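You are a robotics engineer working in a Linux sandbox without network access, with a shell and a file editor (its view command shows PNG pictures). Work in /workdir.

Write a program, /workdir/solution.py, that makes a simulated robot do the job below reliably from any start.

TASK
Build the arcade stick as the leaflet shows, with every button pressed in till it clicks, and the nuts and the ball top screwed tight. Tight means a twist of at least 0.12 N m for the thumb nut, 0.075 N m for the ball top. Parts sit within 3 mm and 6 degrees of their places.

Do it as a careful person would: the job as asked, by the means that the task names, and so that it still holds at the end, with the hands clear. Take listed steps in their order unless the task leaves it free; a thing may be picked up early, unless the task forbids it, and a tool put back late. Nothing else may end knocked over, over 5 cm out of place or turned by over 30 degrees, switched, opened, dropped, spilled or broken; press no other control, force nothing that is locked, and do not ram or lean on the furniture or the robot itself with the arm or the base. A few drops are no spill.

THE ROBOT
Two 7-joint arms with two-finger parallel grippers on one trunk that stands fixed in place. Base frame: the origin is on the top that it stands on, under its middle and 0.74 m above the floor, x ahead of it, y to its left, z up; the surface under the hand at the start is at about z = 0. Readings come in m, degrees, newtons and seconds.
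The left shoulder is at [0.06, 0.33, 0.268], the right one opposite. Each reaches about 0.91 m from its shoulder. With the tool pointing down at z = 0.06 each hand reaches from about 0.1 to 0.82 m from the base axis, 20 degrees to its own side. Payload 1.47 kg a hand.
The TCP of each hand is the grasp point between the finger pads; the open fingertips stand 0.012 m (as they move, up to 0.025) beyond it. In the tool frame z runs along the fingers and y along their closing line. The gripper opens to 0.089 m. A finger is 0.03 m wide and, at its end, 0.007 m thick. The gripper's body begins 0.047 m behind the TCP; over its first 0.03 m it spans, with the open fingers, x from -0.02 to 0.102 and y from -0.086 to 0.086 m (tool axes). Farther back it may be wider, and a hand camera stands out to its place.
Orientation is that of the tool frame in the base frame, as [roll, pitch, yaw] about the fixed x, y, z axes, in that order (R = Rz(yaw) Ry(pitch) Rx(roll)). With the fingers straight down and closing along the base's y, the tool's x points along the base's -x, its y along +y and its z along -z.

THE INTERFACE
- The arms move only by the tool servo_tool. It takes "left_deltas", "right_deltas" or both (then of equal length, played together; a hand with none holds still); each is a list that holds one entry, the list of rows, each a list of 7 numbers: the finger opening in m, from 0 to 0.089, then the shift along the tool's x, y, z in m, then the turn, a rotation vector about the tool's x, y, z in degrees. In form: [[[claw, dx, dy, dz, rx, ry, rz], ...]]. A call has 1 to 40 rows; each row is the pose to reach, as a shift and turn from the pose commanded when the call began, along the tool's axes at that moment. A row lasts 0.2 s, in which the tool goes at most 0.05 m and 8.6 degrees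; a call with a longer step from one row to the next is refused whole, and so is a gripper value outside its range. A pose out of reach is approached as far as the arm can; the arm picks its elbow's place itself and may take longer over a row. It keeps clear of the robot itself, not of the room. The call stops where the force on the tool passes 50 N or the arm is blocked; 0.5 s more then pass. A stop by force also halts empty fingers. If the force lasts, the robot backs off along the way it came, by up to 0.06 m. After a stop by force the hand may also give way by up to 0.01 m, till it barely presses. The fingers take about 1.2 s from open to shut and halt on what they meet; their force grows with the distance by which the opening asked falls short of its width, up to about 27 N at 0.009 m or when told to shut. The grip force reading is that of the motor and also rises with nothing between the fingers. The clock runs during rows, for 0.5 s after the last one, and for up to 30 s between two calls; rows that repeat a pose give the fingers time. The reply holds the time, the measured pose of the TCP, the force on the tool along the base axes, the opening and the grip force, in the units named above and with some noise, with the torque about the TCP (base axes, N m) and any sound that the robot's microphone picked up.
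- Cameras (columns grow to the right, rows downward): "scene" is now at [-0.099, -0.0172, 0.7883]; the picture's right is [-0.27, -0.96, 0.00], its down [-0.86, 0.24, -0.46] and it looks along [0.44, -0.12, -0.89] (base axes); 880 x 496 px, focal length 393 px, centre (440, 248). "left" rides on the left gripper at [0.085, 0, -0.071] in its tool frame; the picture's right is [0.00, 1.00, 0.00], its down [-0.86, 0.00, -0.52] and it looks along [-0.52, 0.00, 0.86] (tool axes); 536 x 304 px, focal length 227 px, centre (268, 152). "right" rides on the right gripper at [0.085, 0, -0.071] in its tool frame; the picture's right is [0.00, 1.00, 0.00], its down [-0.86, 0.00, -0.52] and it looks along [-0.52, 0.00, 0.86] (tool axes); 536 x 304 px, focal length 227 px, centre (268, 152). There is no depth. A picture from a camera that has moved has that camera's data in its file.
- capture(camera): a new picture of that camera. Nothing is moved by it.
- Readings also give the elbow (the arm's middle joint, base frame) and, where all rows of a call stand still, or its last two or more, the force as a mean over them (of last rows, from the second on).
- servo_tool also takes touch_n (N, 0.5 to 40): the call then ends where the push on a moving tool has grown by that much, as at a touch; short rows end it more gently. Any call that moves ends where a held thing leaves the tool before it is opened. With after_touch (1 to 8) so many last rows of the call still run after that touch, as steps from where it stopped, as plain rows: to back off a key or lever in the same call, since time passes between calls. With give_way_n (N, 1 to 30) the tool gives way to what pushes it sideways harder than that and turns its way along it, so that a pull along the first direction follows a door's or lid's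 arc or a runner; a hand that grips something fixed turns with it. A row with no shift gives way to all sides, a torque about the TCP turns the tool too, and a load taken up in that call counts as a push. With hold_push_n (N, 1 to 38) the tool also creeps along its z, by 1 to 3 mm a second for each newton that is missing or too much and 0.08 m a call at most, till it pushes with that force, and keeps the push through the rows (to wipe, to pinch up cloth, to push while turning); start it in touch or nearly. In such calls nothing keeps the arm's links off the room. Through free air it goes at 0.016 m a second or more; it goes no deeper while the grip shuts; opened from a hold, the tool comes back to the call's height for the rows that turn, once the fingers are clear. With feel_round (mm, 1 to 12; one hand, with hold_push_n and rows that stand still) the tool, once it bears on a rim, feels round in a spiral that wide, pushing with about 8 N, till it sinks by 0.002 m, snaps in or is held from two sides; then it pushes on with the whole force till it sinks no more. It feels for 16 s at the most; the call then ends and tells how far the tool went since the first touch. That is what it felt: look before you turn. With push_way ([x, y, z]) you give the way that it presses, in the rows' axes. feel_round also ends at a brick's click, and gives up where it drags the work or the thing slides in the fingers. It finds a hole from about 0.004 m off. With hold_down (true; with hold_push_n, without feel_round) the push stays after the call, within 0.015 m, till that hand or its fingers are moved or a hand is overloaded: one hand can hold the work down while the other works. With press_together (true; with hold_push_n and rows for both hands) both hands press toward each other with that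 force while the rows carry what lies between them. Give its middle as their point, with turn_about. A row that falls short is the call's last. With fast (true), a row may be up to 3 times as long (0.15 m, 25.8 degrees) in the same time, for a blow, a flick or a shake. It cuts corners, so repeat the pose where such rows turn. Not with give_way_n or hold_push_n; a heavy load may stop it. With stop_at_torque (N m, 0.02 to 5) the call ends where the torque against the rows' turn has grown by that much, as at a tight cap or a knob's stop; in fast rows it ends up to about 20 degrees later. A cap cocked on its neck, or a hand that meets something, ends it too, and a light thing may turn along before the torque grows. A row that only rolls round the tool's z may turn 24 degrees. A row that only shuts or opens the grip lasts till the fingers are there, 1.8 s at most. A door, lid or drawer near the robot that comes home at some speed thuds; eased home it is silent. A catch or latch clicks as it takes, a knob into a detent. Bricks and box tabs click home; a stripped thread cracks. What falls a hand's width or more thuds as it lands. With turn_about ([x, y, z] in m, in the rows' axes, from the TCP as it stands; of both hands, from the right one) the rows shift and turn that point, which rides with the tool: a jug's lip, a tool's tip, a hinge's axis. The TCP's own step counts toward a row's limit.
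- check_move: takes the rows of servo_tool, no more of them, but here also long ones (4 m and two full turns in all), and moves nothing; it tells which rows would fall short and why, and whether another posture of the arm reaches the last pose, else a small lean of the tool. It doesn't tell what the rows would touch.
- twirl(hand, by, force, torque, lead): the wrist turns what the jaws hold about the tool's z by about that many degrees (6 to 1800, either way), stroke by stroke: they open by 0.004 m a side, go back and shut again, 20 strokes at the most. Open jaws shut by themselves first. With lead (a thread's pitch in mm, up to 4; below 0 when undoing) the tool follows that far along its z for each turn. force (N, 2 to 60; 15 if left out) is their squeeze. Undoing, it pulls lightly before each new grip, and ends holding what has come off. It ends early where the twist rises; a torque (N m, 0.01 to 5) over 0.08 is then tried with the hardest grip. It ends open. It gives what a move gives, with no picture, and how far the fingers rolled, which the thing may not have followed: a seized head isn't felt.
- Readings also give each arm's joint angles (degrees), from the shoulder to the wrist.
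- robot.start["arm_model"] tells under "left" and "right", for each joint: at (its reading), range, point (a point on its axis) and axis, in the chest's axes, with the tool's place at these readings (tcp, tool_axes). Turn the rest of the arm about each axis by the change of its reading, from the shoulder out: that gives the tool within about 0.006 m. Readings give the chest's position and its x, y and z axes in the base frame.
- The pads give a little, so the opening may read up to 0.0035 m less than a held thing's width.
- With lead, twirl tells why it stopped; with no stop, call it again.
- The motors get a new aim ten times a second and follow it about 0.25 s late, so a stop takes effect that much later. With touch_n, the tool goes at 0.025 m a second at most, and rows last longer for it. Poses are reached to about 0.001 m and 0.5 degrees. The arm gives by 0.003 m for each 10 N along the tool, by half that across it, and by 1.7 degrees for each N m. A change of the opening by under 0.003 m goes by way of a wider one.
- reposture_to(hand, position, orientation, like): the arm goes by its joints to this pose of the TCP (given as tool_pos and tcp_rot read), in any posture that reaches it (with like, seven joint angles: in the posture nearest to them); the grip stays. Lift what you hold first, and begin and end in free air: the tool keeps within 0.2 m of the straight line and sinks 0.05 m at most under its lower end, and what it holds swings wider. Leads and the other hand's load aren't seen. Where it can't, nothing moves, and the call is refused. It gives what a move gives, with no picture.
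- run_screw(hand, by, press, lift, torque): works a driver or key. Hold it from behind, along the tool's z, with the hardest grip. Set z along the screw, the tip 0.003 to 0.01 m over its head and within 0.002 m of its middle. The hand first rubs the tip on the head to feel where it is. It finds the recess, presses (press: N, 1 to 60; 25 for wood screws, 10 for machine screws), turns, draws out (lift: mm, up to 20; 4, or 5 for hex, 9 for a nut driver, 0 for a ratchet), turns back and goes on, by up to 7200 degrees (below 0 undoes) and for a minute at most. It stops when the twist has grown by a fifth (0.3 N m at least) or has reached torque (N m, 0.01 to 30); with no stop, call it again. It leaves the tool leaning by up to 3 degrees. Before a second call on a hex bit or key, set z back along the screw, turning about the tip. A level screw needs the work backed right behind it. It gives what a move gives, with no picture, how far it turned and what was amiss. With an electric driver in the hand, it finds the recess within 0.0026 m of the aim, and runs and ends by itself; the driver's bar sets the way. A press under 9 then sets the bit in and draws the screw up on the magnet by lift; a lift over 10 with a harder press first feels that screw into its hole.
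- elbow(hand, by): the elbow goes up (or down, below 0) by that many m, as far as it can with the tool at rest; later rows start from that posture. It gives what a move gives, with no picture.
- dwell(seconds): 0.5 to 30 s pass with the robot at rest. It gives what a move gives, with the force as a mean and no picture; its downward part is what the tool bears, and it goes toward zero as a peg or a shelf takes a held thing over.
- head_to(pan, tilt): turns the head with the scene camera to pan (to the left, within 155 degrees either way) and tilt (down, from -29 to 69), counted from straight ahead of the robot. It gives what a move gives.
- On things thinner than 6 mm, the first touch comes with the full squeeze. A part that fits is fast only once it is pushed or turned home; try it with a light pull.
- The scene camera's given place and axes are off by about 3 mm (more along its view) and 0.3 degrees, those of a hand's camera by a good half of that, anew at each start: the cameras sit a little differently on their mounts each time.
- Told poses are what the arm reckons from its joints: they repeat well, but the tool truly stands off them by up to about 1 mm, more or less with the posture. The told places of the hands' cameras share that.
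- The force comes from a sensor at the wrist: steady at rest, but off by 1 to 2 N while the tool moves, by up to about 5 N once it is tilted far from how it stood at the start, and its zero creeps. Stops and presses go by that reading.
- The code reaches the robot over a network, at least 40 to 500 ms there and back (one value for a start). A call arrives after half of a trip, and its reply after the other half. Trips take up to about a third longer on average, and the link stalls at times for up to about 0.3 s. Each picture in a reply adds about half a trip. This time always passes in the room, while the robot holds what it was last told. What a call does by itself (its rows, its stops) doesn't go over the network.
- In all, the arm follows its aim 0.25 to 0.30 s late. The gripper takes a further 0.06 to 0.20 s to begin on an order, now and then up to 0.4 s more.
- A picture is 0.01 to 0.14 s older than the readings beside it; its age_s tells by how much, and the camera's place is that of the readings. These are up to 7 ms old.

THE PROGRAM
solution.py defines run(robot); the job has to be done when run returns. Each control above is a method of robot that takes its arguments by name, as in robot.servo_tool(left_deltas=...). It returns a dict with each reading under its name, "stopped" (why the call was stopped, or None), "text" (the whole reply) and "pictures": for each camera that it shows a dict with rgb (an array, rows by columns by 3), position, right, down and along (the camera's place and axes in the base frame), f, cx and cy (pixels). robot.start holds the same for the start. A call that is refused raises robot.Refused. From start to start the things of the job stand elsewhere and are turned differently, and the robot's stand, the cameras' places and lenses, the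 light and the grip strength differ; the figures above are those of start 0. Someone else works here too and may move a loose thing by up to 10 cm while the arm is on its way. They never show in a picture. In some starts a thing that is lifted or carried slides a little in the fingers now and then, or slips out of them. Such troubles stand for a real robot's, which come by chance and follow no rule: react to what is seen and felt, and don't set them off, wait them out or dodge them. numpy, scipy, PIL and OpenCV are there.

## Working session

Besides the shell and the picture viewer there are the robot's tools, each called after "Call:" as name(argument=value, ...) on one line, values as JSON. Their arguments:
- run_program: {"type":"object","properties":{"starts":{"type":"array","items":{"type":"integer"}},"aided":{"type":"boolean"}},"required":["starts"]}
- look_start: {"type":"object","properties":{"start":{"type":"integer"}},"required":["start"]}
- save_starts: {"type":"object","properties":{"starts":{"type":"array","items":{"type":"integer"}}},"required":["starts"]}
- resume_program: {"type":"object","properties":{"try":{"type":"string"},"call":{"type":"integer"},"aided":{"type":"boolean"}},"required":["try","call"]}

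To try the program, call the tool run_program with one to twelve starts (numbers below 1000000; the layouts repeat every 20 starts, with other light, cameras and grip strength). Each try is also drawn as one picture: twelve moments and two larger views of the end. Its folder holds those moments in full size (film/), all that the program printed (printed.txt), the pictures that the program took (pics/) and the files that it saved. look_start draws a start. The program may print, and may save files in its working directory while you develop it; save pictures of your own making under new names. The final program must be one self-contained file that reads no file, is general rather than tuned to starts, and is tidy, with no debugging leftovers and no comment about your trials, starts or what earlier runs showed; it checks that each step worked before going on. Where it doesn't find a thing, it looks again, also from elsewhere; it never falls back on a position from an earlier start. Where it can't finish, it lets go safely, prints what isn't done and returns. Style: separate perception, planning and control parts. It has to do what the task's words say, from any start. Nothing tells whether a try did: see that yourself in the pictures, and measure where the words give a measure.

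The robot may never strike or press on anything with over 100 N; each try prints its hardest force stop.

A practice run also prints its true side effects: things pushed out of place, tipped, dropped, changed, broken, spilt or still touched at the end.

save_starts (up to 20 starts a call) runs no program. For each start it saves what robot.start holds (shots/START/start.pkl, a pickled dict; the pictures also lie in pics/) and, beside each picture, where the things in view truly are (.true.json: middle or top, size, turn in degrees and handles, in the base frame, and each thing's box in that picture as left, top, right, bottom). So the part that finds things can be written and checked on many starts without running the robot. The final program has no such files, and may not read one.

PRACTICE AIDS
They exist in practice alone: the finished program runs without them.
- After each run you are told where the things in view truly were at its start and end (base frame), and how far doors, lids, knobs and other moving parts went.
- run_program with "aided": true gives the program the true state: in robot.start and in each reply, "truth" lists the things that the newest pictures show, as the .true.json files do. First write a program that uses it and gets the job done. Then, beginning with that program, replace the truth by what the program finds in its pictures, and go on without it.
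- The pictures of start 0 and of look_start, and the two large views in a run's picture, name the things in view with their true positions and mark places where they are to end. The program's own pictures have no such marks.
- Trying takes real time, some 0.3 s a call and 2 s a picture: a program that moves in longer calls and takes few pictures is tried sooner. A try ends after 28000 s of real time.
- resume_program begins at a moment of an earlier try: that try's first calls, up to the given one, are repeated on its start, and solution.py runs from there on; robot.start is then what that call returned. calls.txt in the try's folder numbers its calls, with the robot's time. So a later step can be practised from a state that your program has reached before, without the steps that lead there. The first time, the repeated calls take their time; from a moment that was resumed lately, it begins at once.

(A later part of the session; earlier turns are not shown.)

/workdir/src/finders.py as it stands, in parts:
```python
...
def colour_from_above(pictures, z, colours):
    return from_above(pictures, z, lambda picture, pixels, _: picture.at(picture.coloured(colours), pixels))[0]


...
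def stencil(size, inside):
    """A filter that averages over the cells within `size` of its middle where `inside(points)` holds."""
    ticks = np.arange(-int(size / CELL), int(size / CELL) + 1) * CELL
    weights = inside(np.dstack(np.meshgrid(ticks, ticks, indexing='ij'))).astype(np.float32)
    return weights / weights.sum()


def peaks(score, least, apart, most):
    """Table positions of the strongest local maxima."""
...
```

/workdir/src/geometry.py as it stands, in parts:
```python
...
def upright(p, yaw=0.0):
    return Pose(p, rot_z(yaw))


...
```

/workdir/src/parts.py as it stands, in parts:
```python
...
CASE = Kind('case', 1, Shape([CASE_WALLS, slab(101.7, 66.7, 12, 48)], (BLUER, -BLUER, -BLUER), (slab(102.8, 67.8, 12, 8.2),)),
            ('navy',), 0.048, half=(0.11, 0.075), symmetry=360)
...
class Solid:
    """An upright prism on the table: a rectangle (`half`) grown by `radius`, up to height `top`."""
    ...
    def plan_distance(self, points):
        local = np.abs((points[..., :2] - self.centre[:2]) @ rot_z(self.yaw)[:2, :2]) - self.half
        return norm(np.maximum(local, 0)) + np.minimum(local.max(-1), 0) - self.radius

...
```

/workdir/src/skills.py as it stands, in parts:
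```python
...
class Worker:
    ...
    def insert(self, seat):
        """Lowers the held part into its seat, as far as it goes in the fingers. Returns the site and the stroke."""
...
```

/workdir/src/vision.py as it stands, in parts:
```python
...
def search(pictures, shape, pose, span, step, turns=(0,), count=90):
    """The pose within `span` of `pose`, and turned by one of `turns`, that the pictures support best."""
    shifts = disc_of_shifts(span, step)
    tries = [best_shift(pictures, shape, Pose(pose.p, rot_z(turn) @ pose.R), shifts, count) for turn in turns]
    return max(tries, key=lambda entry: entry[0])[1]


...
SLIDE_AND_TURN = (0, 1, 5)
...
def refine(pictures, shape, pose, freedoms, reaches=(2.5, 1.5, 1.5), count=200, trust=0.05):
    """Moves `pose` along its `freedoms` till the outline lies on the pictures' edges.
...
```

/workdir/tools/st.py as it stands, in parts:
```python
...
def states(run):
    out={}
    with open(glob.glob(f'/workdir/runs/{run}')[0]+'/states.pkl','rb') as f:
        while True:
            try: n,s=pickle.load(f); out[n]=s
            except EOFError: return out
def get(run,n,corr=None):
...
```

```bash
cd /workdir; cat src/scene.py
```

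```text
from finders import *
# ============================================================================
# Perception: what is known of the scene
# ============================================================================

CASE_FLOOR = 0.008
PANEL_LEVEL = CASE.height + PANEL.height
STUD_TOP = 0.063
KIT_BORDER = 0.35
ARM_FOOT = Solid(np.array([0.06, -0.33]), 0.009, 0.063)


@dataclass(eq=False)
class Part:
    """A loose part; `merit` tells how sure the find is, and `grain` is the size of a pixel in the picture that showed it.

    A `fallen` one was fitted from several sides, and may lie any way and at any height.
    """
    kind: Kind
    pose: Pose
    merit: float
    grain: float
    fallen: bool = False

    @property
    def standing(self):
        return self.pose.tilt < 0.1

    @property
    def turn_shows(self):
        """Whether a turn about the vertical changes how the part looks and is to be taken."""
        return bool(self.kind.symmetry) or self.kind is not BALL and abs(self.pose.R[2, 2]) < 0.95

    def solids(self):
        if self.standing:
            return solids_of(self.kind, self.pose)
        points = corners(self.kind, self.pose)
        centre, size, yaw = cv2.minAreaRect(points[:, :2].astype(np.float32))
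        return [Solid(np.array(centre), points[:, 2].max(), 0.005, np.array(size) / 2 - 0.005, yaw)]


def grain_at(picture, kind, place):
    """The size of a pixel there. It counts threefold from right above an orange button or the ball, where they look alike."""
    return picture.pixel_size(place) * (3 if kind in LOOK_ALIKES and unit(picture.eye - place)[2] > 0.94 else 1)


def solid_of(kind, pose):
    return Solid(pose.p, pose.p[2] + kind.height, kind.radius, kind.half, pose.yaw)


def solids_of(kind, pose):
    if kind in BUTTONS:
        return [Solid(pose.p, pose.p[2] + 0.024, kind.radius), Solid(pose.p, pose.p[2] + kind.height, kind.radius - 0.004)]
    return [solid_of(kind, pose)] + [Solid(pose.p, pose.p[2] + 0.083, 0.005)] * (kind is LEVER)


def stand_under(kind, pose):
    """The wooden stand that the panel or the washer lies on."""
    if kind is WASHER:
        return [Solid(pose.p, 0.014, 0.014)]
    rails = [Solid(pose((u, 0, 0)), 0.012, 0.002, (0.004, 0.05), pose.yaw) for u in (-0.062, 0.062)]
    return rails + [Solid(pose.p, 0.004, 0.0, (0.062, 0.008), pose.yaw)]


class Scene:
    """The room, the case with what is mounted in it (kind and pose in the case's frame), and the loose parts.

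    `homes` are the poses in which parts were taken from their stands. Of the `upset` kinds, a part has been out of hand,
    so a new find need not stand upright. `decoys` are patches of colour (kind and place) that turned out to be no part.
    `shaft_shift` is how far the lever's shaft stands off its place, in the case's axes.
    """

    def __init__(self, room):
        self.room = room
        self.case = None
        self.mounted = []
        self.loose = []
        self.homes = {}
        self.upset = set()
        self.decoys = []
        self.shaft_shift = np.zeros(3)

    def missing(self, kind):
        return kind.count - sum(other is kind for other, _ in self.mounted)

    @property
    def closed(self):
        return not self.missing(PANEL)

    @property
    def case_top(self):
        return self.case(PANEL_PRINT[0] + CASE.height * UP)

    def solids(self, without=None):
        """Everything on the table that the hand has to keep clear of."""
        if self.case is None:
            return [Solid(np.zeros(2), 0.09, half=(1, 1))]
        on_kit = without is not None and without.fallen and self.foreign(without.pose.p)
        solids = [Solid(np.array([0, self.case.p[1] + KIT_BORDER + 0.52]), 0.065 * (not on_kit), half=(1, 0.5)), ARM_FOOT]
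        if not self.closed:
            for u, v, half in ((106, 0, (4, 75)), (-106, 0, (4, 75)), (0, 71, (110, 4)), (0, -71, (110, 4))):
                solids.append(Solid(self.case((u * MM, v * MM, 0)), CASE.height, 0, np.array(half) * MM, self.case.yaw))
        solids += [Solid(self.case(np.r_[stud * MM, 0]), STUD_TOP, 0.003) for stud in STUDS]
        solids += [solid for kind, pose in self.homes.items() for solid in stand_under(kind, pose)]
        solids += [solid for kind, seat in self.mounted for solid in solids_of(kind, self.case @ seat)]
        solids += [solid for part in self.loose if part is not without for solid in part.solids()]
        if without is not None and without.fallen:
            foot = corners(without.kind, without.pose)[:, 2].min()
            solids = [solid for solid in solids if solid.top > foot + 0.004 or solid.plan_distance(without.pose.p) > 0]
        return solids

    def floor_at(self, points):
        """The height of the table, or of the case's floor or the panel, at these places."""
        return (solid_of(CASE, self.case).plan_distance(points) < 0) * (PANEL_LEVEL if self.closed else CASE_FLOOR)

    def likely(self, points):
        """How likely a loose part stands at these places: not at all in fixed things, less so among the neighbouring kit."""
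        ground = points * (1, 1, 0)
        free = (self.room.distance(ground) > 0.003) & (norm(ground - (0.015, 0, 0)) > 0.075)
        for solid in [solid_of(CASE, self.case), ARM_FOOT] + [part.solids()[0] for part in self.of_kind(PANEL)]:
            free &= solid.plan_distance(points) > 0.003
        return free * np.where(self.foreign(points), 0.6, 1.0)

    def foreign(self, points):
        return points[..., 1] > self.case.p[1] + KIT_BORDER

    def behind_case(self, point, eye):
        """Whether the case hides the table under this point from `eye`."""
        depth = solid_of(CASE, self.case).distance(np.linspace(point * (1, 1, 0), eye, 60))
        return bool(depth[0] > 0 > depth.min())

    def in_plain_view(self, picture, part):
        corners = part.pose(np.vstack(part.kind.shape.pieces)[::5])
        ray = np.linspace(part.pose.raised(0.7 * part.kind.height).p, picture.eye, 40)
        blockers = self.solids(without=part) + [solid_of(CASE, self.case)]
        return picture.sees(corners).mean() > 0.85 and all(solid.distance(ray).min() > 0.002 for solid in blockers)

    def update(self, picture, held=None):
        """Brings the loose parts up to date with what the picture shows."""
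        if held is not PANEL and PANEL not in self.upset:
            self._update_panel(picture)
        fallen = [corners(part.kind, part.pose) for part in self.loose if part.fallen]
        picture = picture.without([self.case_top, *fallen])
        found = [Part(kind, fit.pose, merit(kind, fit) * fit.seen ** 0.3 - 0.3 * self.foreign(fit.pose.p), grain_at(picture, kind, fit.pose.p))
                 for kind, fit in find_parts(picture, [kind for kind in LOOSE_KINDS if self.missing(kind)], self.likely)]
        found = [new for new in found if new.kind not in self.upset
                 or any(norm(new.pose.p - part.pose.p) < 0.012 for part in self.of_kind(new.kind) if not part.fallen)]
        for part in [part for part in self.loose if part.kind is not PANEL and not part.fallen]:
            rivals = [new for new in found if overlap(new.kind, new.pose, part.kind, part.pose)]
            grain = picture.pixel_size(part.pose.p)
            if rivals:
                moved = rivals[0].kind is part.kind and norm(rivals[0].pose.p - part.pose.p) > 0.008 and rivals[0].merit > 0.85
                keep = self._worth(part) > max(map(self._worth, rivals)) and not (moved and grain < 1.5 * part.grain)
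                found = [new for new in found if not (keep and new in rivals)]
            else:
                doubted = grain < 0.75 * part.grain or colour_share(picture, part.kind.shape, part.pose, part.kind.colours) < 0.04
                keep = not (doubted and self.in_plain_view(picture, part))
            if not keep:
                self.loose.remove(part)
        self.loose += found
        for kind in LOOSE_KINDS:
            ranked, wanted = self.of_kind(kind), self.missing(kind) - (held is kind)
            for spare in ranked[wanted:]:
                if spare.merit <= 0.8 or any(norm(spare.pose.p - part.pose.p) < 0.03 for part in ranked[:wanted]):
                    self.loose.remove(spare)

    def confirm(self, picture, part):
        """Takes in a close picture of a part; returns the part as it shows there, or None if it has gone."""
        kind = part.kind
        self.update(picture)
        if part.fallen:
            return self._confirm_fallen(picture, part)
        there = [other for other in self.loose if overlap(other.kind, other.pose, kind, part.pose)]
        same = [other for other in there if other.kind is kind and norm(other.pose.p - part.pose.p) < 0.012]
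        if there and not same:
            return None
        fit = refine([picture], kind.shape, (same or [part])[0].pose, SLIDE_AND_TURN if kind.symmetry else SLIDE, (5, 2.5, 1.5, 1.5))
        self.loose = [other for other in self.loose if other not in same]
        if merit(kind, fit) < (0.5 if same else 0.8):
            return None
        self.loose.append(Part(kind, fit.pose, merit(kind, fit), picture.pixel_size(fit.pose.p)))
        return self.loose[-1]

    def _confirm_fallen(self, picture, part):
        self.loose.remove(part)
        fit = refine([picture], ALL_ROUND[part.kind], part.pose, SLIDE_AND_TURN if part.turn_shows else SLIDE, (4, 2.5, 1.5, 1.5))
        log('   fallen seen', (fit.pose.p - part.pose.p) / MM, round(fit.quality, 2), round(fit.seen, 2))  # DEV
        if fit.quality < 0.35:
            return None
        part.pose = fit.pose
        self.loose.append(part)
        return part

    def doubt(self):
        """Lets the next pictures overrule what is held about the standing parts, in case one was taken for another kind."""
        for part in self.loose:
            if part.kind is not PANEL and part.kind not in self.upset and not part.fallen:
                part.merit, part.grain = min(part.merit, 0.8), max(part.grain, 0.0015)

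    def lacking(self, kind):
        """Whether fewer parts of this kind have been found than are still to be mounted."""
        return len(self.of_kind(kind)) < self.missing(kind)

    def past_known(self, picture, kind):
        """The picture without the parts that are accounted for, to seek one of this kind in."""
        known = [corners(part.kind, part.pose) for part in self.loose if part.merit > 0.8 and part.kind is not PANEL or part.kind is kind]
        mounted = [piece for other in self.mounted if PANEL not in (kind, other[0]) for piece in self.showing(*other)]
        return picture.without(known + mounted)

    def strays(self, picture, kind, near=None):
        """The places where the picture seems to show a further part of this kind, in any stance; the likeliest first.

        A part that was lost `near` some place has most likely stayed close to it.
        """
        def prior(points):
            return 1.0 if near is None else 1 / (1 + (norm((points - near)[..., :2]) / 0.15) ** 2)

        picture = self.past_known(picture, kind)
        fits = [fit for _, fit in find_parts(picture, [kind] * (kind is not PANEL), lambda points: self.likely(points) * prior(points))]
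        middle = 0.025 if kind in (PANEL, LEVER) else min(kind.height / 2, 0.015)
        inner = float(self.floor_at(self.case.p))
        for floor, level in [(0.0, middle), (inner, inner + middle)] + [(inner, STUD_TOP)] * (kind is PANEL):
            view = picture.without([self.case_top] if self.closed and not floor else [])
            colour, cells = colour_from_above([view], level, kind.colours), table_grid(level)
            colour *= (self.floor_at(cells) == floor) * (self.room.distance(cells) > 0.005) * (ARM_FOOT.plan_distance(cells) > 0)
            answer = cv2.filter2D(colour, -1, colour_filter(kind))
            places = peaks(answer * (answer > 0.08) * prior(cells), 0, 0.03, 3 if kind.symmetry else 5)
            fits += [fit_fallen([view], kind, place + level * UP, floor) for place in places]
        fits = [fit for fit in fits if fit.quality > (0.55 if kind is WASHER else 0.35) and self.room.distance(fit.pose(patch_of(kind))) > 0
                and colour_share(picture, ALL_ROUND[kind], fit.pose, kind.colours) > least_colour(kind)]
        fits.sort(key=lambda fit: -fit.quality * fit.seen ** 0.5 * prior(fit.pose.p))
        log('   strays', kind.name, [(*(f.pose.p / MM).round().astype(int).tolist(), round(f.pose.tilt), round(float(f.quality), 2), round(f.seen, 2)) for f in fits[:4]])  # DEV
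        return [fit.pose(patch_of(kind)) for fit in fits]

    def is_decoy(self, kind, place):
        return any(other is kind and norm(decoy[:2] - place[:2]) < 0.012 for other, decoy in self.decoys)

    def identify(self, pictures, kind, place):
        """Takes in close pictures of a stray patch; returns whether it is a part of this kind."""
        pictures, floor = [self.past_known(picture, kind) for picture in pictures], float(self.floor_at(place))
        fit = fit_fallen(pictures, kind, place, floor) if pictures else Fit(Pose(), 0.0, 0.0)
        log('   identify', kind.name, fit.pose.p / MM, 'axis', fit.pose.R[:, 2], round(fit.pose.tilt, 1), round(fit.quality, 2), round(fit.seen, 2))  # DEV
        vivid = kind in VIVID and all(colour_share(picture, ALL_ROUND[kind], fit.pose, kind.colours) > 0.6 for picture in pictures)
        if fit.quality < (0.33 if vivid else 0.46) or fit.seen < 0.4:
            self.decoys.append((kind, place))
            return False
        pose = fit.pose
        if pose.tilt < (3 if kind is PANEL else 12):
            pose = upright(pose.p, pose.yaw)
            pose = pose.raised(floor - pose.p[2]) if pose.p[2] < floor + 0.003 else pose
        self.loose = [part for part in self.loose if part.merit > 0.8 or norm(part.pose.p[:2] - place[:2]) > 0.025]
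        self.loose.append(Part(kind, pose, 2.0, 0.001, fallen=True))
        return True

    @staticmethod
    def _worth(part):
        return part.merit - 0.3 * np.log2(part.grain)

    def _update_panel(self, picture):
        for part in self.candidates(PANEL):
            fit = refine([picture], PANEL.shape, part.pose, SLIDE_AND_TURN, (4, 2.5, 1.5))
            if fit.seen > 0.45 and fit.quality < 0.3:
                self.loose.remove(part)
            elif fit.seen > 0.45:
                part.pose = fit.pose
        if not self.closed and not self.candidates(PANEL):
            self.add_panel(find_panel([picture]))

    def add_panel(self, fit):
        if fit is not None:
            self.loose = [part for part in self.loose if part.kind is not PANEL] + [Part(PANEL, fit.pose, fit.quality, 0.001)]

    def take(self, part):
        """Notes that a part has been lifted; its stand stays."""
        self.loose = [other for other in self.loose if other is not part]
        if part.kind in STAND_HEIGHT and part.pose.p[2] > 0.005 and not part.fallen:
            self.homes[part.kind] = part.pose

    def of_kind(self, kind):
        return sorted((part for part in self.loose if part.kind is kind), key=lambda part: -part.merit)

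    def candidates(self, kind):
        """The loose parts that may be of this kind, the likeliest first; from afar, the ball looks like an orange button."""
        alike = [part for part in self.loose if {part.kind, kind} == LOOK_ALIKES and part.grain > 0.001]
        return self.of_kind(kind) + sorted(alike, key=lambda part: part.merit)

    def track_case(self, picture):
        """Fits the case, or the panel on it, to the picture; returns whether that worked."""
        hidden = [piece for kind, seat in self.mounted if kind is not PANEL for piece in self.showing(kind, seat)]
        picture = picture.without(hidden)
        shape = PANEL.shape.placed(Pose(CASE.height * UP)) if self.closed else CASE.shape
        fit = refine([picture], shape, self.case, SLIDE_AND_TURN, (3.5, 2.5, 1.5, 1.5), count=400, trust=6)
        log('   case', fit.pose.p[:2] / MM, round(fit.pose.yaw, 2), round(fit.quality, 2), round(fit.seen, 2))  # DEV
        if fit.quality < 0.35 or fit.seen < 0.12:
            return False
        self.case = fit.pose
        return True

    def track_shaft(self, picture):
        """Measures where the shaft with its sleeve stands; the lever unit has some play in its brackets."""
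        place = self.case @ Pose(np.r_[LEVER_AT * MM, 0])
        fit = refine([picture], SLEEVED_SHAFT, search([picture], SLEEVED_SHAFT, place, 0.003, 0.0005), SLIDE, (1.5, 1.5))
        log('   shaft', (fit.pose.p - place.p) / MM, round(fit.quality, 2))  # DEV
        if fit.quality > 0.38:
            self.shaft_shift = place.inverse()(fit.pose.p)

    def refind_case(self, picture):
        """Looks for the case anywhere in the picture; returns whether it is there."""
        fit = find_panel([picture], CASE.height) if self.closed else find_case([picture])
        if fit is not None:
            self.case = upright(fit.pose.p * (1, 1, 0), fit.pose.yaw)
        return fit is not None

    def locate(self, picture, kind, seat):
        """Where the picture shows a part of this kind, if that is about at `seat`; else None."""
        if kind is PANEL:
            return self._locate_panel(picture, seat)
        shape = Shape(self.showing(kind, seat), kind.shape.contrast)
        picture = picture.without([piece for other in self.mounted if other[0] is SLEEVE and kind is WASHER for piece in self.showing(*other)])
        fit = refine([picture], shape, Pose(), SLIDE, (4, 2.5, 1.5))
        coloured = colour_share(picture, shape, fit.pose, kind.colours)
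        log('   sits', kind.name, fit.pose.p[:2] / MM, round(fit.quality, 2), round(fit.seen, 2), 'colour', round(coloured, 2))  # DEV
        play = 0.004 if kind in (SLEEVE, WASHER, BALL) else 0.0028
        if fit.quality > 0.4 and norm(fit.pose.p) < play and (kind not in (TEAL, ORANGE) or coloured > 0.3):
            return fit.pose @ self.case @ seat
        return None

    def _locate_panel(self, picture, seat):
        """The panel lies this low over the case only with the studs in its holes, so it also tells where the case stands."""
        start = search([picture], PANEL.shape, self.case @ seat, 0.008, 0.001, count=200)
        fit = refine([picture], PANEL.shape, start, SLIDE_AND_TURN, (4, 2.5, 1.5), count=400)
        log('   sits panel', (fit.pose.p - (self.case @ seat).p) / MM, round(fit.quality, 2), round(fit.seen, 2))  # DEV
        if fit.quality < 0.58:
            return None
        self.case = fit.pose @ seat.inverse()
        return fit.pose

    def showing(self, kind, seat):
        """The pieces of a mounted part that are not under the panel."""
        floor = PANEL_LEVEL if self.closed else 0.0
        pieces = [piece for piece in kind.shape.placed(self.case @ seat).pieces if piece[:, 2].max() > floor]
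        return [np.maximum(piece, (-np.inf, -np.inf, floor)) for piece in pieces]
```

```bash
cd /workdir; cat tools/st.py; sed -n 1,110p src/job.py; cat tools/bench.py; cat tools/par.sh
```

```text
import sys,os; sys.path.insert(0,'/workdir/tools'); sys.path.insert(0,'/workdir/src'); os.chdir('/tmp')
from vis import draw,save,loadpic,glob,time
from job import *
import pickle,functools
np.set_printoptions(precision=2,suppress=True,linewidth=190)
KN={k.name:k for k in LOOSE_KINDS+[PANEL,CASE]}
@functools.lru_cache(None)
def states(run):
    out={}
    with open(glob.glob(f'/workdir/runs/{run}')[0]+'/states.pkl','rb') as f:
        while True:
            try: n,s=pickle.load(f); out[n]=s
            except EOFError: return out
def get(run,n,corr=None):
    S=states(run); s=S[n]; r=s['reply']
    files=sorted(glob.glob(f'/workdir/runs/{run}/pics/*_right.png'),key=lambda f:int(os.path.basename(f).split('_')[0]))
    files=files[len(files)-len(S):]; f=files[sorted(S).index(n)]
    tool=Pose(r['right_tool_pos'],Rotation.from_euler('xyz',r['right_tcp_rot'],degrees=True).as_matrix())
    p=Picture(loadpic(f),S[max(S)]['correction'] if corr is None else corr,np.vstack([s['rest'],s['spheres']]),[tool(x) for x in finger_pieces(r['right_width'])])
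    sc=Scene(Room(*s['room'])); sc.case=s['case'] and Pose(*s['case']); sc.mounted=[(KN[k],Pose(x)) for k,x in s['mounted']]
    sc.loose=[Part(KN[a[0]],Pose(a[1],a[2]),*a[3:]) for a in s['loose']]; sc.homes={KN[k]:Pose(a,b) for k,a,b in s.get('homes',[])}; sc.upset={KN[k] for k in s.get('upset',[])}; p.truth=s.get('truth') or r.get('truth')
    p.scene,p.tool,p.reply,p.file,p.n,p.run=sc,tool,r,f,n,run; p.load=s['load'] and Load(KN[s['load'][0]],Pose(*s['load'][1:]),tool)
    return p
def planner(p):
    st=pickle.load(open('/workdir/shots/0/start.pkl','rb'))
    K=Kinematics(st['arm_model']['right'],np.array(p.reply['chest position'])); return Planner(K,p.scene,states(p.run)[p.n]['rest'])
from skills import *
# ============================================================================
# Control: the job
# ============================================================================

STEPS = ([(LEVER, LEVER_AT), (BOARD, BOARD_AT), (PANEL, (0, 0))] + [(NUT, stud) for stud in STUDS]
         + [(kind, hole) for kind, holes in ((TEAL, TEAL_HOLES), (ORANGE, ORANGE_HOLES), (WHITE, WHITE_HOLES)) for hole in holes]
         + [(SLEEVE, LEVER_AT), (WASHER, LEVER_AT), (BALL, LEVER_AT)])


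class Job:
    """Surveys the table and mounts the parts in the leaflet's order."""

    IDLE_POSTURE = np.array([-25.0, -30, 0, 125, 0, 85, 0])
    ATTEMPTS = 6
    PATIENCE = 600.0

    def __init__(self, robot):
        self.link = Link(robot)
        self.arm, self.idle_arm = Arm(self.link, 'right'), Arm(self.link, 'left')
        spheres = self.arm.spheres()
        nearest_wall = min((spheres[:, 1] - spheres[:, 3]).min() - 0.005, self.arm.kin.shoulder[1] - 0.15)
        self.scene = Scene(Room(nearest_wall, [(-1.0, 1.0, 0.48)]))
        self.worker = None
        self.tried = None
        self.deadline = 0.0

    def run(self):
        try:
            self.park_idle_arm()
            self.persist(self.survey)
            for kind, spot in STEPS:
                log('STEP', kind.name, spot, self.link.calls, self.link.reply['time'])  # DEV
                self.persist(self.mount, kind, seat_at(kind, spot))
            print('The arcade stick is built.')
        except (Trouble, self.link.robot.Refused) as trouble:
            left = ', '.join(kind.name for kind, _ in STEPS[len(self.scene.mounted):])
            print(f'Stopped because {trouble}. Not done: {left}.')
        self.withdraw()

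    def persist(self, step, *arguments):
        """Runs a step; where it goes wrong, lifts the hand clear and runs it again."""
        self.deadline = self.link.reply['time'] + self.PATIENCE
        for attempt in range(self.ATTEMPTS):
            try:
                if attempt:
                    self.worker.rise_to(0.17)
                return step(*arguments)
            except (Trouble, self.link.robot.Refused) as trouble:
                log('TROUBLE', trouble, self.link.calls)  # DEV
                if attempt == self.ATTEMPTS - 1 or self.link.reply['time'] > self.deadline:
                    raise

    def mind_the_time(self):
        if self.link.reply['time'] > self.deadline:
            raise Trouble('a step makes no headway')

    # ---- finding things ----

    def park_idle_arm(self):
        planner = Planner(self.idle_arm.kin, self.scene, np.vstack([HEAD_POLE, self.arm.spheres()]))
        for q in planner.route(self.idle_arm.q, self.IDLE_POSTURE, FULL_OPEN, self.scene.solids()) or [self.IDLE_POSTURE]:
            self.idle_arm.reposture(q)
        self.worker = Worker(self.link, self.scene, self.arm, self.idle_arm)

    def survey(self):
        """Finds the wall, the leaflets and the case, sets the camera by the panel, and maps the parts."""
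        pictures = self.find_room()
        closer = list(self.sweep())
        pictures += closer
        self.scene.room.leaflets = find_leaflets(pictures, 0.45) or self.scene.room.leaflets
        self.scene.case, self.scene.loose = None, []
        panel = find_panel(pictures, least=0.2)
        if panel is None:
            raise Trouble('the panel was not found')
        self.worker.calibrate(panel.pose)
        for picture in pictures:
            picture.correct(self.worker.correction)
        case = find_case(pictures)
        if case is None:
            raise Trouble('the case was not found')
        self.scene.case = case.pose
        self.scene.room.wall_y = find_wall(closer, self.scene.room.wall_y + 0.025) or self.scene.room.wall_y
        for picture in pictures:
            self.scene.update(picture, PANEL)
        further = self.sweep(0.05)
        while any(map(self.scene.lacking, LOOSE_KINDS)) and (picture := next(further, None)):
            self.scene.update(picture)
        log('room', self.scene.room.wall_y, np.array(self.scene.room.leaflets).tolist(), 'case', self.scene.case.p / MM, self.scene.case.yaw)  # DEV
        for kind in LOOSE_KINDS: log('  ', kind.name, kind.count, [(*(p.pose.p[:2] / MM).round().astype(int).tolist(), round(p.merit, 2)) for p in self.scene.loose if p.kind is kind])  # DEV

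    def find_room(self):
        pictures, beyond = [], self.arm.kin.shoulder[1] - 0.09
        self.arm.grip(SHUT)
        for y, distance in ((-0.3, 0.45), (-0.5, 0.5)):
            pictures.append(self.worker.picture_from((0.33, y, 0), distance))
            wall = find_wall(pictures, beyond)
            if wall is not None:
                break
        self.scene.room = Room(-0.85 if wall is None else wall + 0.005, find_leaflets(pictures, 0.45) or self.scene.room.leaflets)
        return pictures

    def look_at(self, places, opening):
        """Yields pictures from above those of these places that the arm can reach."""
        for x, y in places:
            self.mind_the_time()
            if picture := self.worker.look(views(np.array([x, y, 0]), 0.29), opening):
                yield picture

    def sweep(self, shift=0.0):
import sys; sys.path.insert(0,'/workdir/tools')
from truths import *
def bench(l):
    r=RUNS[l]; S=states(r); tr=start_truth(l); p1=get(r,after_survey(r)); sc=p1.scene; sc.loose=[x for x in sc.loose if x.kind is PANEL]; sc.room.wall_y=round(sc.case.p[1],2)-.415
    for n in sorted(S):
        if S[n]['case'] is None: sc.update(get(r,n),PANEL)
    out=[]; low=[]
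    for k in LOOSE_KINDS:
        own=[x for x in sc.loose if x.kind is k]
        for c,_ in tr.get(k,[]):
            m=[x for x in own if norm(x.pose.p[:2]-c[:2])<.006]
            if not m: out.append(f'MISS {k.name} {(c[:2]*1000).round()}')
            elif m[0].merit<.8: low.append(f'{k.name[:5]} {m[0].merit:.2f}')
        if len(own)!=k.count: out.append(f'{k.name} '+str([(*(x.pose.p[:2]*1000).round().astype(int).tolist(),round(float(x.merit),2)) for x in own]))
    print(l,out,low,flush=True)
if __name__=='__main__':
    for l in eval(sys.argv[1]):
        if l in RUNS: bench(l)
#!/bin/bash
export OMP_NUM_THREADS=1 OPENBLAS_NUM_THREADS=1
python3 /workdir/tools/$1 'range(0,20,2)' > /tmp/r0.txt 2>&1 & python3 /workdir/tools/$1 'range(1,20,2)' > /tmp/r1.txt 2>&1; wait; sort -n -s /tmp/r0.txt /tmp/r1.txt
```

```bash
cd /workdir; python3 tools/pics.py runs/048_start147:5:9; cat tools/pics.py
```

```text
import sys; sys.path.insert(0,'/workdir/tools')
from st import *
ims=[]
for a in sys.argv[1:]:
    run,lo,cnt=a.split(':'); S=sorted(n for n in states(run) if n>=int(lo))[:int(cnt)]; print(run,S)
    for n in S:
        im=cv2.cvtColor(cv2.imread(get(run,n).file),cv2.COLOR_BGR2RGB); cv2.putText(im,f'{run[-3:]} {n}',(4,14),0,.5,(255,255,0)); ims.append(im)
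save(ims,3)Traceback (most recent call last):
  File "/workdir/tools/pics.py", line 5, in <module>
    run,lo,cnt=a.split(':'); S=sorted(n for n in states(run) if n>=int(lo))[:int(cnt)]; print(run,S)
                                                 ~~~~~~^^^^^
  File "/workdir/tools/st.py", line 10, in states
    with open(glob.glob(f'/workdir/runs/{run}')[0]+'/states.pkl','rb') as f:
              ~~~~~~~~~~~~~~~~~~~~~~~~~~~~~~~~~^^^
IndexError: list index out of range
```

```bash
cd /workdir; python3 tools/pics.py 048_start147:5:9; cat > /tmp/c147.py <<'E'
import sys; sys.path.insert(0,'/workdir/tools')
from st import *
run='048_start147'
S=sorted(states(run))[:7]
P=[get(run,n) for n in S]
navy = colour_from_above(P, CASE.height, CASE.colours)
guesses=[]
for yaw in range(-150, -29, 10):
    def band(low, high):
        edge = Solid(np.zeros(2), 0, 0, CASE.half, yaw)
        return stencil(0.17, lambda xy: (edge.plan_distance(xy) > low) & (edge.plan_distance(xy) < high))
    score = cv2.filter2D(navy, -1, band(-0.01, 0) - 0.5 * band(-1, -0.035) - 0.7 * band(0.015, 0.03))
    print(yaw,score.max(),peaks(score,0,0.1,1))
E
python3 /tmp/c147.py
```

```text
048_start147 [5, 9, 13, 16, 19, 22, 25, 29, 32]
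-150 0.074106015 [array([0.49, 0.08, 0.  ])]
-140 0.08610368 [array([0.49, 0.09, 0.  ])]
-130 0.09417706 [array([0.48, 0.1 , 0.  ])]
-120 0.09538691 [array([0.48, 0.11, 0.  ])]
-110 0.11274383 [array([ 0.28, -0.2 ,  0.  ])]
-100 0.17547998 [array([ 0.27, -0.2 ,  0.  ])]
-90 0.24364355 [array([ 0.26, -0.2 ,  0.  ])]
-80 0.1542446 [array([ 0.26, -0.2 ,  0.  ])]
-70 0.11267554 [array([ 0.25, -0.19,  0.  ])]
-60 0.07808041 [array([ 0.24, -0.2 ,  0.  ])]
-50 0.08640076 [array([0.48, 0.04, 0.  ])]
-40 0.09373143 [array([0.49, 0.05, 0.  ])]
-30 0.09419643 [array([0.49, 0.07, 0.  ])]
```

View /workdir/view/m.png

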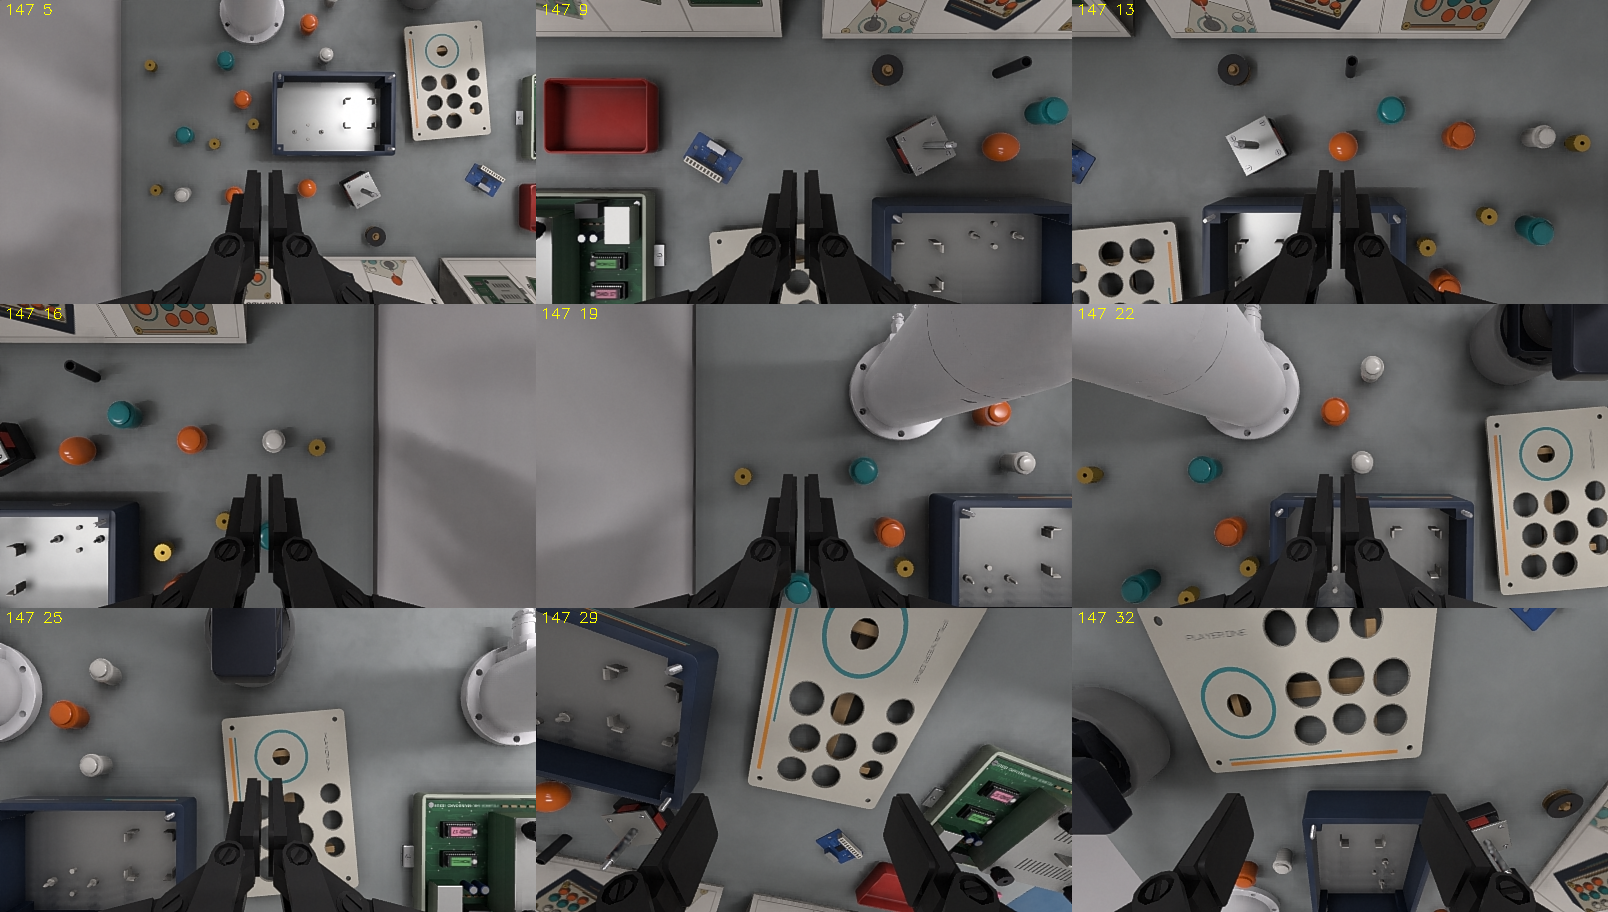

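```bash
cd /workdir; cat > /tmp/c147.py <<'E'
import sys; sys.path.insert(0,'/workdir/tools')
from st import *
for run in sorted(glob.glob('/workdir/runs/04[78]_*'))+sorted(glob.glob('/workdir/runs/03[89]_*')):
    run=os.path.basename(run)
    S=sorted(states(run))[:7]
    P=[get(run,n) for n in S]
    navy = colour_from_above(P, CASE.height, CASE.colours)
    guesses=[]
    for yaw in range(-150, -29, 10):
        def band(low, high):
            edge = Solid(np.zeros(2), 0, 0, CASE.half, yaw)
            return stencil(0.17, lambda xy: (edge.plan_distance(xy) > low) & (edge.plan_distance(xy) < high))
        score = cv2.filter2D(navy, -1, band(-0.01, 0) - 0.5 * band(-1, -0.035) - 0.7 * band(0.015, 0.03))
        guesses += [(score.max(), upright(p, yaw)) for p in peaks(score, 0.0, 0.1, 1)]
    s,g=max(guesses,key=lambda x:x[0])
    pose = search(P, CASE.shape, g, 0.012, 0.0015, np.arange(-7, 7.1, 1))
    fit = refine(P, CASE.shape, pose, SLIDE_AND_TURN)
    print(run,round(float(s),2),g.p*1000,g.yaw,'->',fit.pose.p*1000,round(fit.pose.yaw,1),round(fit.quality,2),flush=True)
E
python3 /tmp/c147.py
```

```text
047_start128 0.35 [ 265.  -187.5    0. ] -90.0 -> [ 265.15 -179.81    0.  ] -90.0 0.59
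047_start129 0.47 [ 265. -380.    0.] -90.0 -> [ 263.96 -379.26    0.  ] -89.6 0.56
047_start130 0.44 [ 267.5 -380.     0. ] -90.0 -> [ 265.66 -378.76    0.  ] -89.7 0.56
047_start131 0.47 [ 265.  -382.5    0. ] -90.0 -> [ 264.99 -380.78    0.  ] -90.1 0.63
047_start132 0.36 [ 265.  -132.5    0. ] -90.0 -> [ 264.46 -129.66    0.  ] -90.1 0.64
047_start133 0.43 [ 265. -280.    0.] -90.0 -> [ 265.05 -279.24    0.  ] -90.0 0.61
047_start134 0.36 [265. -85.   0.] -90.0 -> [265.23 -79.93   0.  ] -89.9 0.6
047_start135 0.42 [ 265.  -382.5    0. ] -90.0 -> [ 265.28 -379.78    0.  ] -90.0 0.64
047_start136 0.41 [ 265. -280.    0.] -90.0 -> [ 264.91 -280.34    0.  ] -89.7 0.56
047_start137 0.37 [ 267.5 -185.     0. ] -90.0 -> [ 265.32 -180.74    0.  ] -90.2 0.58
047_start138 0.37 [ 265. -280.    0.] -90.0 -> [ 265.17 -280.21    0.  ] -90.2 0.57
047_start139 0.37 [265. -85.   0.] -90.0 -> [265.39 -80.97   0.  ] -90.1 0.53
048_start140 0.36 [265. -90.   0.] -90.0 -> [265.2  -80.29   0.  ] -90.1 0.46
048_start141 0.42 [ 265. -185.    0.] -90.0 -> [ 264.53 -179.71    0.  ] -90.0 0.61
048_start142 0.49 [ 267.5 -380.     0. ] -90.0 -> [ 265.43 -380.09    0.  ] -89.7 0.65
048_start143 0.44 [ 267.5 -380.     0. ] -90.0 -> [ 265.41 -380.      0.  ] -89.7 0.65
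048_start144 0.44 [ 265. -280.    0.] -90.0 -> [ 264.63 -280.45    0.  ] -89.9 0.65
048_start145 0.49 [ 267.5 -280.     0. ] -90.0 -> [ 265.27 -279.31    0.  ] -90.1 0.63
048_start146 0.48 [ 265. -380.    0.] -90.0 -> [ 264.94 -380.09    0.  ] -90.0 0.66
048_start147 0.24 [ 257.5 -195.     0. ] -90.0 -> [ 263.14 -186.85    0.  ] -90.1 0.33
048_start148 0.32 [ 267.5 -182.5    0. ] -90.0 -> [ 265.75 -179.69    0.  ] -90.0 0.5
048_start149 0.51 [ 267.5 -380.     0. ] -90.0 -> [ 265.24 -379.74    0.  ] -89.9 0.64
048_start150 0.48 [ 265. -380.    0.] -90.0 -> [ 264.53 -379.11    0.  ] -89.9 0.56
048_start151 0.47 [ 267.5 -380.     0. ] -90.0 -> [ 264.97 -380.69    0.  ] -90.0 0.61
038_start91 0.52 [ 267.5 -380.     0. ] -90.0 -> [ 265.62 -379.79    0.  ] -89.8 0.63
038_start92 0.3 [ 265.  -132.5    0. ] -90.0 -> [ 264.71 -128.79    0.  ] -89.9 0.5
038_start93 0.46 [ 267.5 -280.     0. ] -90.0 -> [ 266.63 -279.56    0.  ] -89.9 0.61
038_start94 0.38 [270. -90.   0.] -90.0 -> [265.63 -80.97   0.  ] -89.9 0.67
039_start114 0.51 [265.  -87.5   0. ] -90.0 -> [263.23 -80.74   0.  ] -89.8 0.7
039_start95 0.47 [ 267.5 -382.5    0. ] -90.0 -> [ 265.89 -380.57    0.  ] -89.9 0.63
039_start96 0.48 [ 267.5 -282.5    0. ] -90.0 -> [ 265.95 -281.45    0.  ] -90.2 0.55
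039_start97 0.4 [ 265.  -187.5    0. ] -90.0 -> [ 263.7  -181.26    0.  ] -90.0 0.64
039_start98 0.47 [ 265. -280.    0.] -90.0 -> [ 264.62 -279.08    0.  ] -90.0 0.64
```

```bash
cd /workdir; sed -n '/STEP dust/,$p' runs/048_start148/log.txt | cut -c1-170 | head -150
```

```text
STEP dust washer [-58  -6] 593 1219.3
 approach dust washer [447.99  32.    10.  ]  0 1.3 0.0375 0.014 0.0 None
  picture 597 1224.9 [448.   32.5 126.7] [ 46.  18.  -4. 111.   1.  51. 117.]
   seen [447.74  32.43  10.  ] 0.0 0.96 
   grip 0.0352 [-0.34  0.67  0.38]
 hover dust washer 6.6 0.0
  picture 604 1237.1 [ 259.3 -119.4  151.9] [ 43. -31.   4. 158.   2.  52. 119.]
      held0 [-1.73  4.19  0.  ] 0.56 slid [-0.79  1.46  3.91] 0.8
   held [-1.61  0.36 -3.92] [ 258.86 -118.64  133.71] 0.6 lean 0.1 0.8 0.73 
   case [ 265.46 -178.35] -89.54 0.9 0.37
   shaft [-1.02 -0.64  0.  ] 0.6
     # 608 servo_tool 1244.3 ['stopped in row 4 touch'] [-0.4  0.2  0.8]
   dab [0. 0. 0.] 24.5 [0.58 1.  ] 
     # 611 servo_tool 1248.7 ['stopped in row 5 touch'] [-0.3  0.3  0.9]
   dab [1. 0. 0.] 24.8 [ 1.08 -0.2 ] 
     # 614 servo_tool 1253.0 ['stopped in row 5 touch'] [-0.2  0.3  0.6]
   dab [0.5  0.87 0.  ] 24.3 [0.28 0.8 ] 
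     # 617 servo_tool 1257.5 ['stopped in row 5 touch'] [-0.4  0.1  0.9]
   dab [-0.5   0.87  0.  ] 24.4 [-0.52  1.3 ] 
     # 620 servo_tool 1261.9 ['stopped in row 5 touch'] [-0.2  0.1  0.9]
   dab [-1.  0.  0.] 24.5 [-0.42 -0.4 ] 
     # 623 servo_tool 1266.3 ['stopped in row 5 touch'] [-0.5  0.2  1.5]
   dab [-0.5  -0.87  0.  ] 24.6 [-0.62 -0.8 ] 
     # 626 servo_tool 1270.6 ['stopped in row 5 touch'] [-0.5  0.1  0.7]
   dab [ 0.5  -0.87  0.  ] 24.6 [ 0.68 -0.3 ] 
     # 629 servo_tool 1275.0 ['stopped in row 5 touch'] [-0.6  0.3  1. ]
   dab [1.9 0.  0. ] 24.7 [1.68 0.3 ] 
     # 632 servo_tool 1279.3 ['stopped in row 5 touch'] [-0.4  0.2  0.8]
   dab [1.46 1.22 0.  ] 24.7 [2.38 1.5 ] 
     # 635 servo_tool 1283.9 ['stopped in row 6 touch'] [-0.5  0.2  0.9]
   dab [0.33 1.87 0.  ] 24.4 [0.48 2.4 ] 
     # 638 servo_tool 1288.4 ['stopped in row 6 touch'] [-0.4  0.2  1.3]
   dab [-0.95  1.65  0.  ] 24.6 [-0.92  2.2 ] 
     # 641 servo_tool 1292.8 ['stopped in row 5 touch'] [-0.3  0.3  1.2]
   dab [-1.79  0.65  0.  ] 24.4 [-1.62  0.9 ] 
     # 644 servo_tool 1297.3 ['stopped in row 6 touch'] [-0.4  0.2  0.7]
   dab [-1.79 -0.65  0.  ] 24.8 [-1.12 -0.6 ] 
     # 647 servo_tool 1301.8 ['stopped in row 6 touch'] [-0.5  0.1  1. ]
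   dab [-0.95 -1.65  0.  ] 24.6 [-0.02 -1.3 ] 
     # 650 servo_tool 1306.3 ['stopped in row 6 touch'] [-0.2  0.6  1.6]
   dab [ 0.33 -1.87  0.  ] 25.0 [ 0.18 -1.3 ] 
     # 653 servo_tool 1310.6 ['stopped in row 5 touch'] [-0.3  0.4  1.2]
   dab [ 1.46 -1.22  0.  ] 24.7 [ 1.68 -1.6 ] 
  picture 657 1314.5 [ 259.  -123.4  152.3] [ 39. -31.   7. 158.   4.  53. 117.]
      held0 [0.28 0.12 0.  ] 0.78 slid [0.31 0.05 0.08] 0.78
   held [-0.04 -0.3  -0.  ] [ 258.81 -122.63  134.11] 0.2 lean 0.4 0.78 0.73 
   case [ 265.47 -178.32] -89.55 0.9 0.38
   shaft [-0.42 -0.69  0.  ] 0.56
     # 661 servo_tool 1322.0 ['stopped in row 6 touch'] [-0.4  0.3  1.1]
   dab [0. 0. 0.] 24.6 [ 0.32 -0.67] 
     # 664 servo_tool 1326.3 ['stopped in row 5 touch'] [-0.4  0.3  0.8]
   dab [1. 0. 0.] 24.6 [1.72 0.03] 
     # 667 servo_tool 1330.7 ['stopped in row 5 touch'] [-0.5  0.1  1.2]
   dab [0.5  0.87 0.  ] 24.4 [0.22 1.33] 
     # 670 servo_tool 1335.0 ['stopped in row 5 touch'] [-0.3  0.   0.9]
   dab [-0.5   0.87  0.  ] 24.5 [-0.98  0.73] 
     # 673 servo_tool 1339.4 ['stopped in row 5 touch'] [-0.4  0.3  0.9]
   dab [-1.  0.  0.] 24.7 [-1.08 -0.67] 
     # 676 servo_tool 1343.8 ['stopped in row 5 touch'] [-0.2  0.3  0.8]
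   dab [-0.5  -0.87  0.  ] 24.6 [-0.58 -0.27] 
     # 679 servo_tool 1348.1 ['stopped in row 5 touch'] [-0.4  0.5  1.1]
   dab [ 0.5  -0.87  0.  ] 24.8 [ 0.82 -0.97] 
     # 682 servo_tool 1352.4 ['stopped in row 5 touch'] [-0.2  0.4  1. ]
   dab [1.9 0.  0. ] 24.7 [2.82 0.43] 
     # 685 servo_tool 1356.7 ['stopped in row 5 touch'] [-0.5  0.4  1.1]
   dab [1.46 1.22 0.  ] 24.4 [1.22 1.93] 
     # 688 servo_tool 1361.0 ['stopped in row 4 touch'] [-0.4  0.4  0.8]
   dab [0.33 1.87 0.  ] 24.3 [0.92 1.33] 
     # 691 servo_tool 1365.5 ['stopped in row 6 touch'] [-0.5  0.2  0.9]
   dab [-0.95  1.65  0.  ] 24.4 [-0.78  2.13] 
     # 694 servo_tool 1369.9 ['stopped in row 5 touch'] [-0.3  0.4  1.1]
   dab [-1.79  0.65  0.  ] 24.7 [-2.28  1.23] 
     # 697 servo_tool 1374.2 ['stopped in row 4 touch'] [-0.3  0.5  0.7]
   dab [-1.79 -0.65  0.  ] 24.7 [-1.78 -1.37] 
     # 700 servo_tool 1378.6 ['stopped in row 5 touch'] [-0.4  0.4  1. ]
   dab [-0.95 -1.65  0.  ] 24.7 [-1.58 -1.57] 
     # 703 servo_tool 1383.0 ['stopped in row 5 touch'] [-0.2  0.6  1.1]
   dab [ 0.33 -1.87  0.  ] 24.7 [ 0.42 -2.17] 
     # 706 servo_tool 1387.2 ['stopped in row 4 touch'] [-0.2  0.6  1. ]
   dab [ 1.46 -1.22  0.  ] 24.7 [ 2.02 -0.47] 
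  picture 710 1391.1 [ 260.1 -122.8  151.9] [ 36. -31.  10. 158.   6.  53. 116.]
      held0 [-0.06  0.05  0.  ] 0.76 slid [-0.01 -0.05  0.13] 0.78
   held [-0.06  0.04 -0.  ] [ 259.88 -121.98  133.71] 0.2 lean 0.4 0.76 0.72 
   case [ 265.56 -178.25] -89.54 0.91 0.38
   shaft [-0.26 -0.69  0.  ] 0.57
     # 714 servo_tool 1400.8 ['stopped in row 16 touch'] [-0.3  0.3  0.7]
   dab [0. 0. 0.] 3.5 [0.24 0.41] 
   left 3.5 [0.24 0.41] 
     # 715 servo_tool 1402.3 ['stopped in row 3 touch'] [-0.5  0.3  1. ]
   left 3.5 [0.44 0.51] 
     # 716 servo_tool 1404.0 ['stopped in row 3 touch'] [-0.3  0.3  0.8]
  picture 720 1410.4 [ 409.6 -181.2  118.4] [ 41.  -8. -18. 145.  -4.  43. 131.]
     # 722 servo_tool 1415.3 ['stopped in row 4 touch'] [-0.1  0.3  1. ]
   set down [ 410.33 -179.54    6.62] 0 0 fall 6.6
TROUBLE the dust washer does not go in 724
 hover dust washer 6.6 0.0
  picture 728 1423.4 [ 259.2 -120.5  151.5] [ 44. -31.   2. 158.   2.  52. 134.]
   case [ 265.49 -178.18] -89.65 0.94 0.36
   sits dust washer [0. 0.] 0.03 0.61 colour 0.2
   sits dust washer [0. 0.] 0.0 0.62 colour 0.19
SEEK dust washer [ 410.33 -179.54] 728
  picture 732 1430.1 [ 374.2 -179.6  185.3] [ 24. -39.   6. 168. -26.  26.  51.]
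   strays dust washer [(410, -179, -2, 0, 0.96, 1.0), (410, -179, 10, 0, 0.78, 1.0)]
  picture 735 1437.3 [ 409.3 -202.1  107.5] [  9.  -7.  11. 147.   2.  40. 109.]
  picture 738 1446.2 [ 389.4 -167.6  107.8] [   8.   -9.   18.  148.    4.   40. -127.]
  picture 741 1451.0 [ 406.5 -184.1  109.3] [ 14. -12.   7. 155.  24.  27. -60.]
   identify dust washer [ 409.93 -180.03   -0.28] axis [-0.   -0.01  1.  ] 0.4 0.92 1.0
    
 approach dust washer [ 409.93 -180.03    0.  ]  0 0.6 0.0375 0.014 0.0 None
  picture 745 1457.4 [ 409.8 -180.2  116.4] [ 31.  -7.  -8. 145.  -1.  42. -36.]
   fallen seen [0.15 0.33 0.  ] 0.95 1.0
   seen [ 410.08 -179.7     0.  ] 0.0 2.0 
   grip 0.0376 [1.12 0.5  2.98]
 hover dust washer 3.6 0.0
     # 750 reposture_to 1469.7 ['stopped (right hand): the held thing left the tool'] [-0.2  0.4  0.5]
   posture off [ 40.8 -29.5   3.6 157.2   2.5  52.1 104.7] [ 44. -31.   2. 158.   2.  53. 120.]
TROUBLE the dust washer slipped out of the fingers 751
 hover dust washer 6.6 0.0
  picture 755 1475.7 [ 259.1 -120.2  152.1] [ 37. -31.  10. 158.   7.  53. 116.]
   case [ 265.62 -178.36] -89.56 0.9 0.37
   sits dust washer [0. 0.] 0.0 0.61 colour 0.31
   sits dust washer [0. 0.] 0.0 0.61 colour 0.27
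SEEK dust washer [ 271.91 -120.53] 755
  picture 759 1482.0 [ 236.1 -120.8  185.5] [ 45. -57.  27. 172.  -7.  48.  68.]
   strays dust washer [(247, -150, 50, 1, 0.95, 0.82), (247, -150, 49, 0, 0.94, 0.83), (247, -150, 49, 0, 0.94, 0.83), (247, -150, 50, 0, 0.94, 0.82)]
  picture 762 1488.1 [ 266.5 -161.8  159.8] [ 30. -38.   9. 161.   7.  57.  64.]
  picture 765 1493.6 [ 257.8 -130.5  159.5] [ 36. -34.  10. 159.   6.  55. -20.]
  picture 768 1498.8 [ 226.8 -138.7  159. ] [  45.  -41.    4.  163.    3.   58. -104.]
   identify dust washer [ 247.4  -150.14   50.67] axis [ 0.   -0.02  1.  ] 1.1 0.93 0.76
    
 approach dust washer [ 247.4  -150.14   51.  ] leaning 30 4.7 0.0375 0.014 0.0 None
  picture 772 1508.3 [ 247.5 -120.5  172.1] [ 14. -16.  44. 139.  -6.  78. -33.]
   fallen seen [0.35 0.29 0.  ] 0.61 1.0
   seen [ 247.75 -149.85   51.  ] 0.0 2.0 
     # 774 servo_tool 1513.4 ['stopped in row 6 touch'] [-1.3 -0.1  0.5]
   grip 0.03 [0.62 2.75 3.86]
SEEK dust washer [ 249.07 -146.4 ] 777
  picture 781 1527.3 [ 285.1 -146.6  185.3] [  37.   -9.   -9.  134.   13.   83. -156.]
   strays dust washer [(250, -152, 49, 0, 0.94, 0.79), (250, -152, 49, 0, 0.94, 0.79)]
  picture 784 1533.4 [ 226.6 -151.3  158.5] [  43.  -44.    4.  165.    4.   59. -136.]
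  picture 787 1539.1 [ 249.6 -129.   158.8] [ 39. -35.   8. 160.   6.  56. -48.]
  picture 790 1544.4 [ 272.2 -151.8  158.5] [ 32. -35.   8. 160.   6.  55.  35.]
   identify dust washer [ 249.3  -150.82   50.63] axis [ 0.   -0.02  1.  ] 1.3 0.91 0.76
    
 approach dust washer [ 249.3  -150.82   51.  ] leaning 30 4.5 0.0375 0.014 0.0 None
  picture 794 1554.1 [ 248.8 -121.3  172.3] [ 17. -15.  41. 139.  -7.  78. -32.]
   fallen seen [0.06 0.22 0.  ] 0.6 1.0
   seen [ 249.36 -150.6    51.  ] 0.0 2.0 
   grip 0.0304 [0.66 2.8  3.76]
SEEK dust washer [ 250.12 -146.5 ] 799
```

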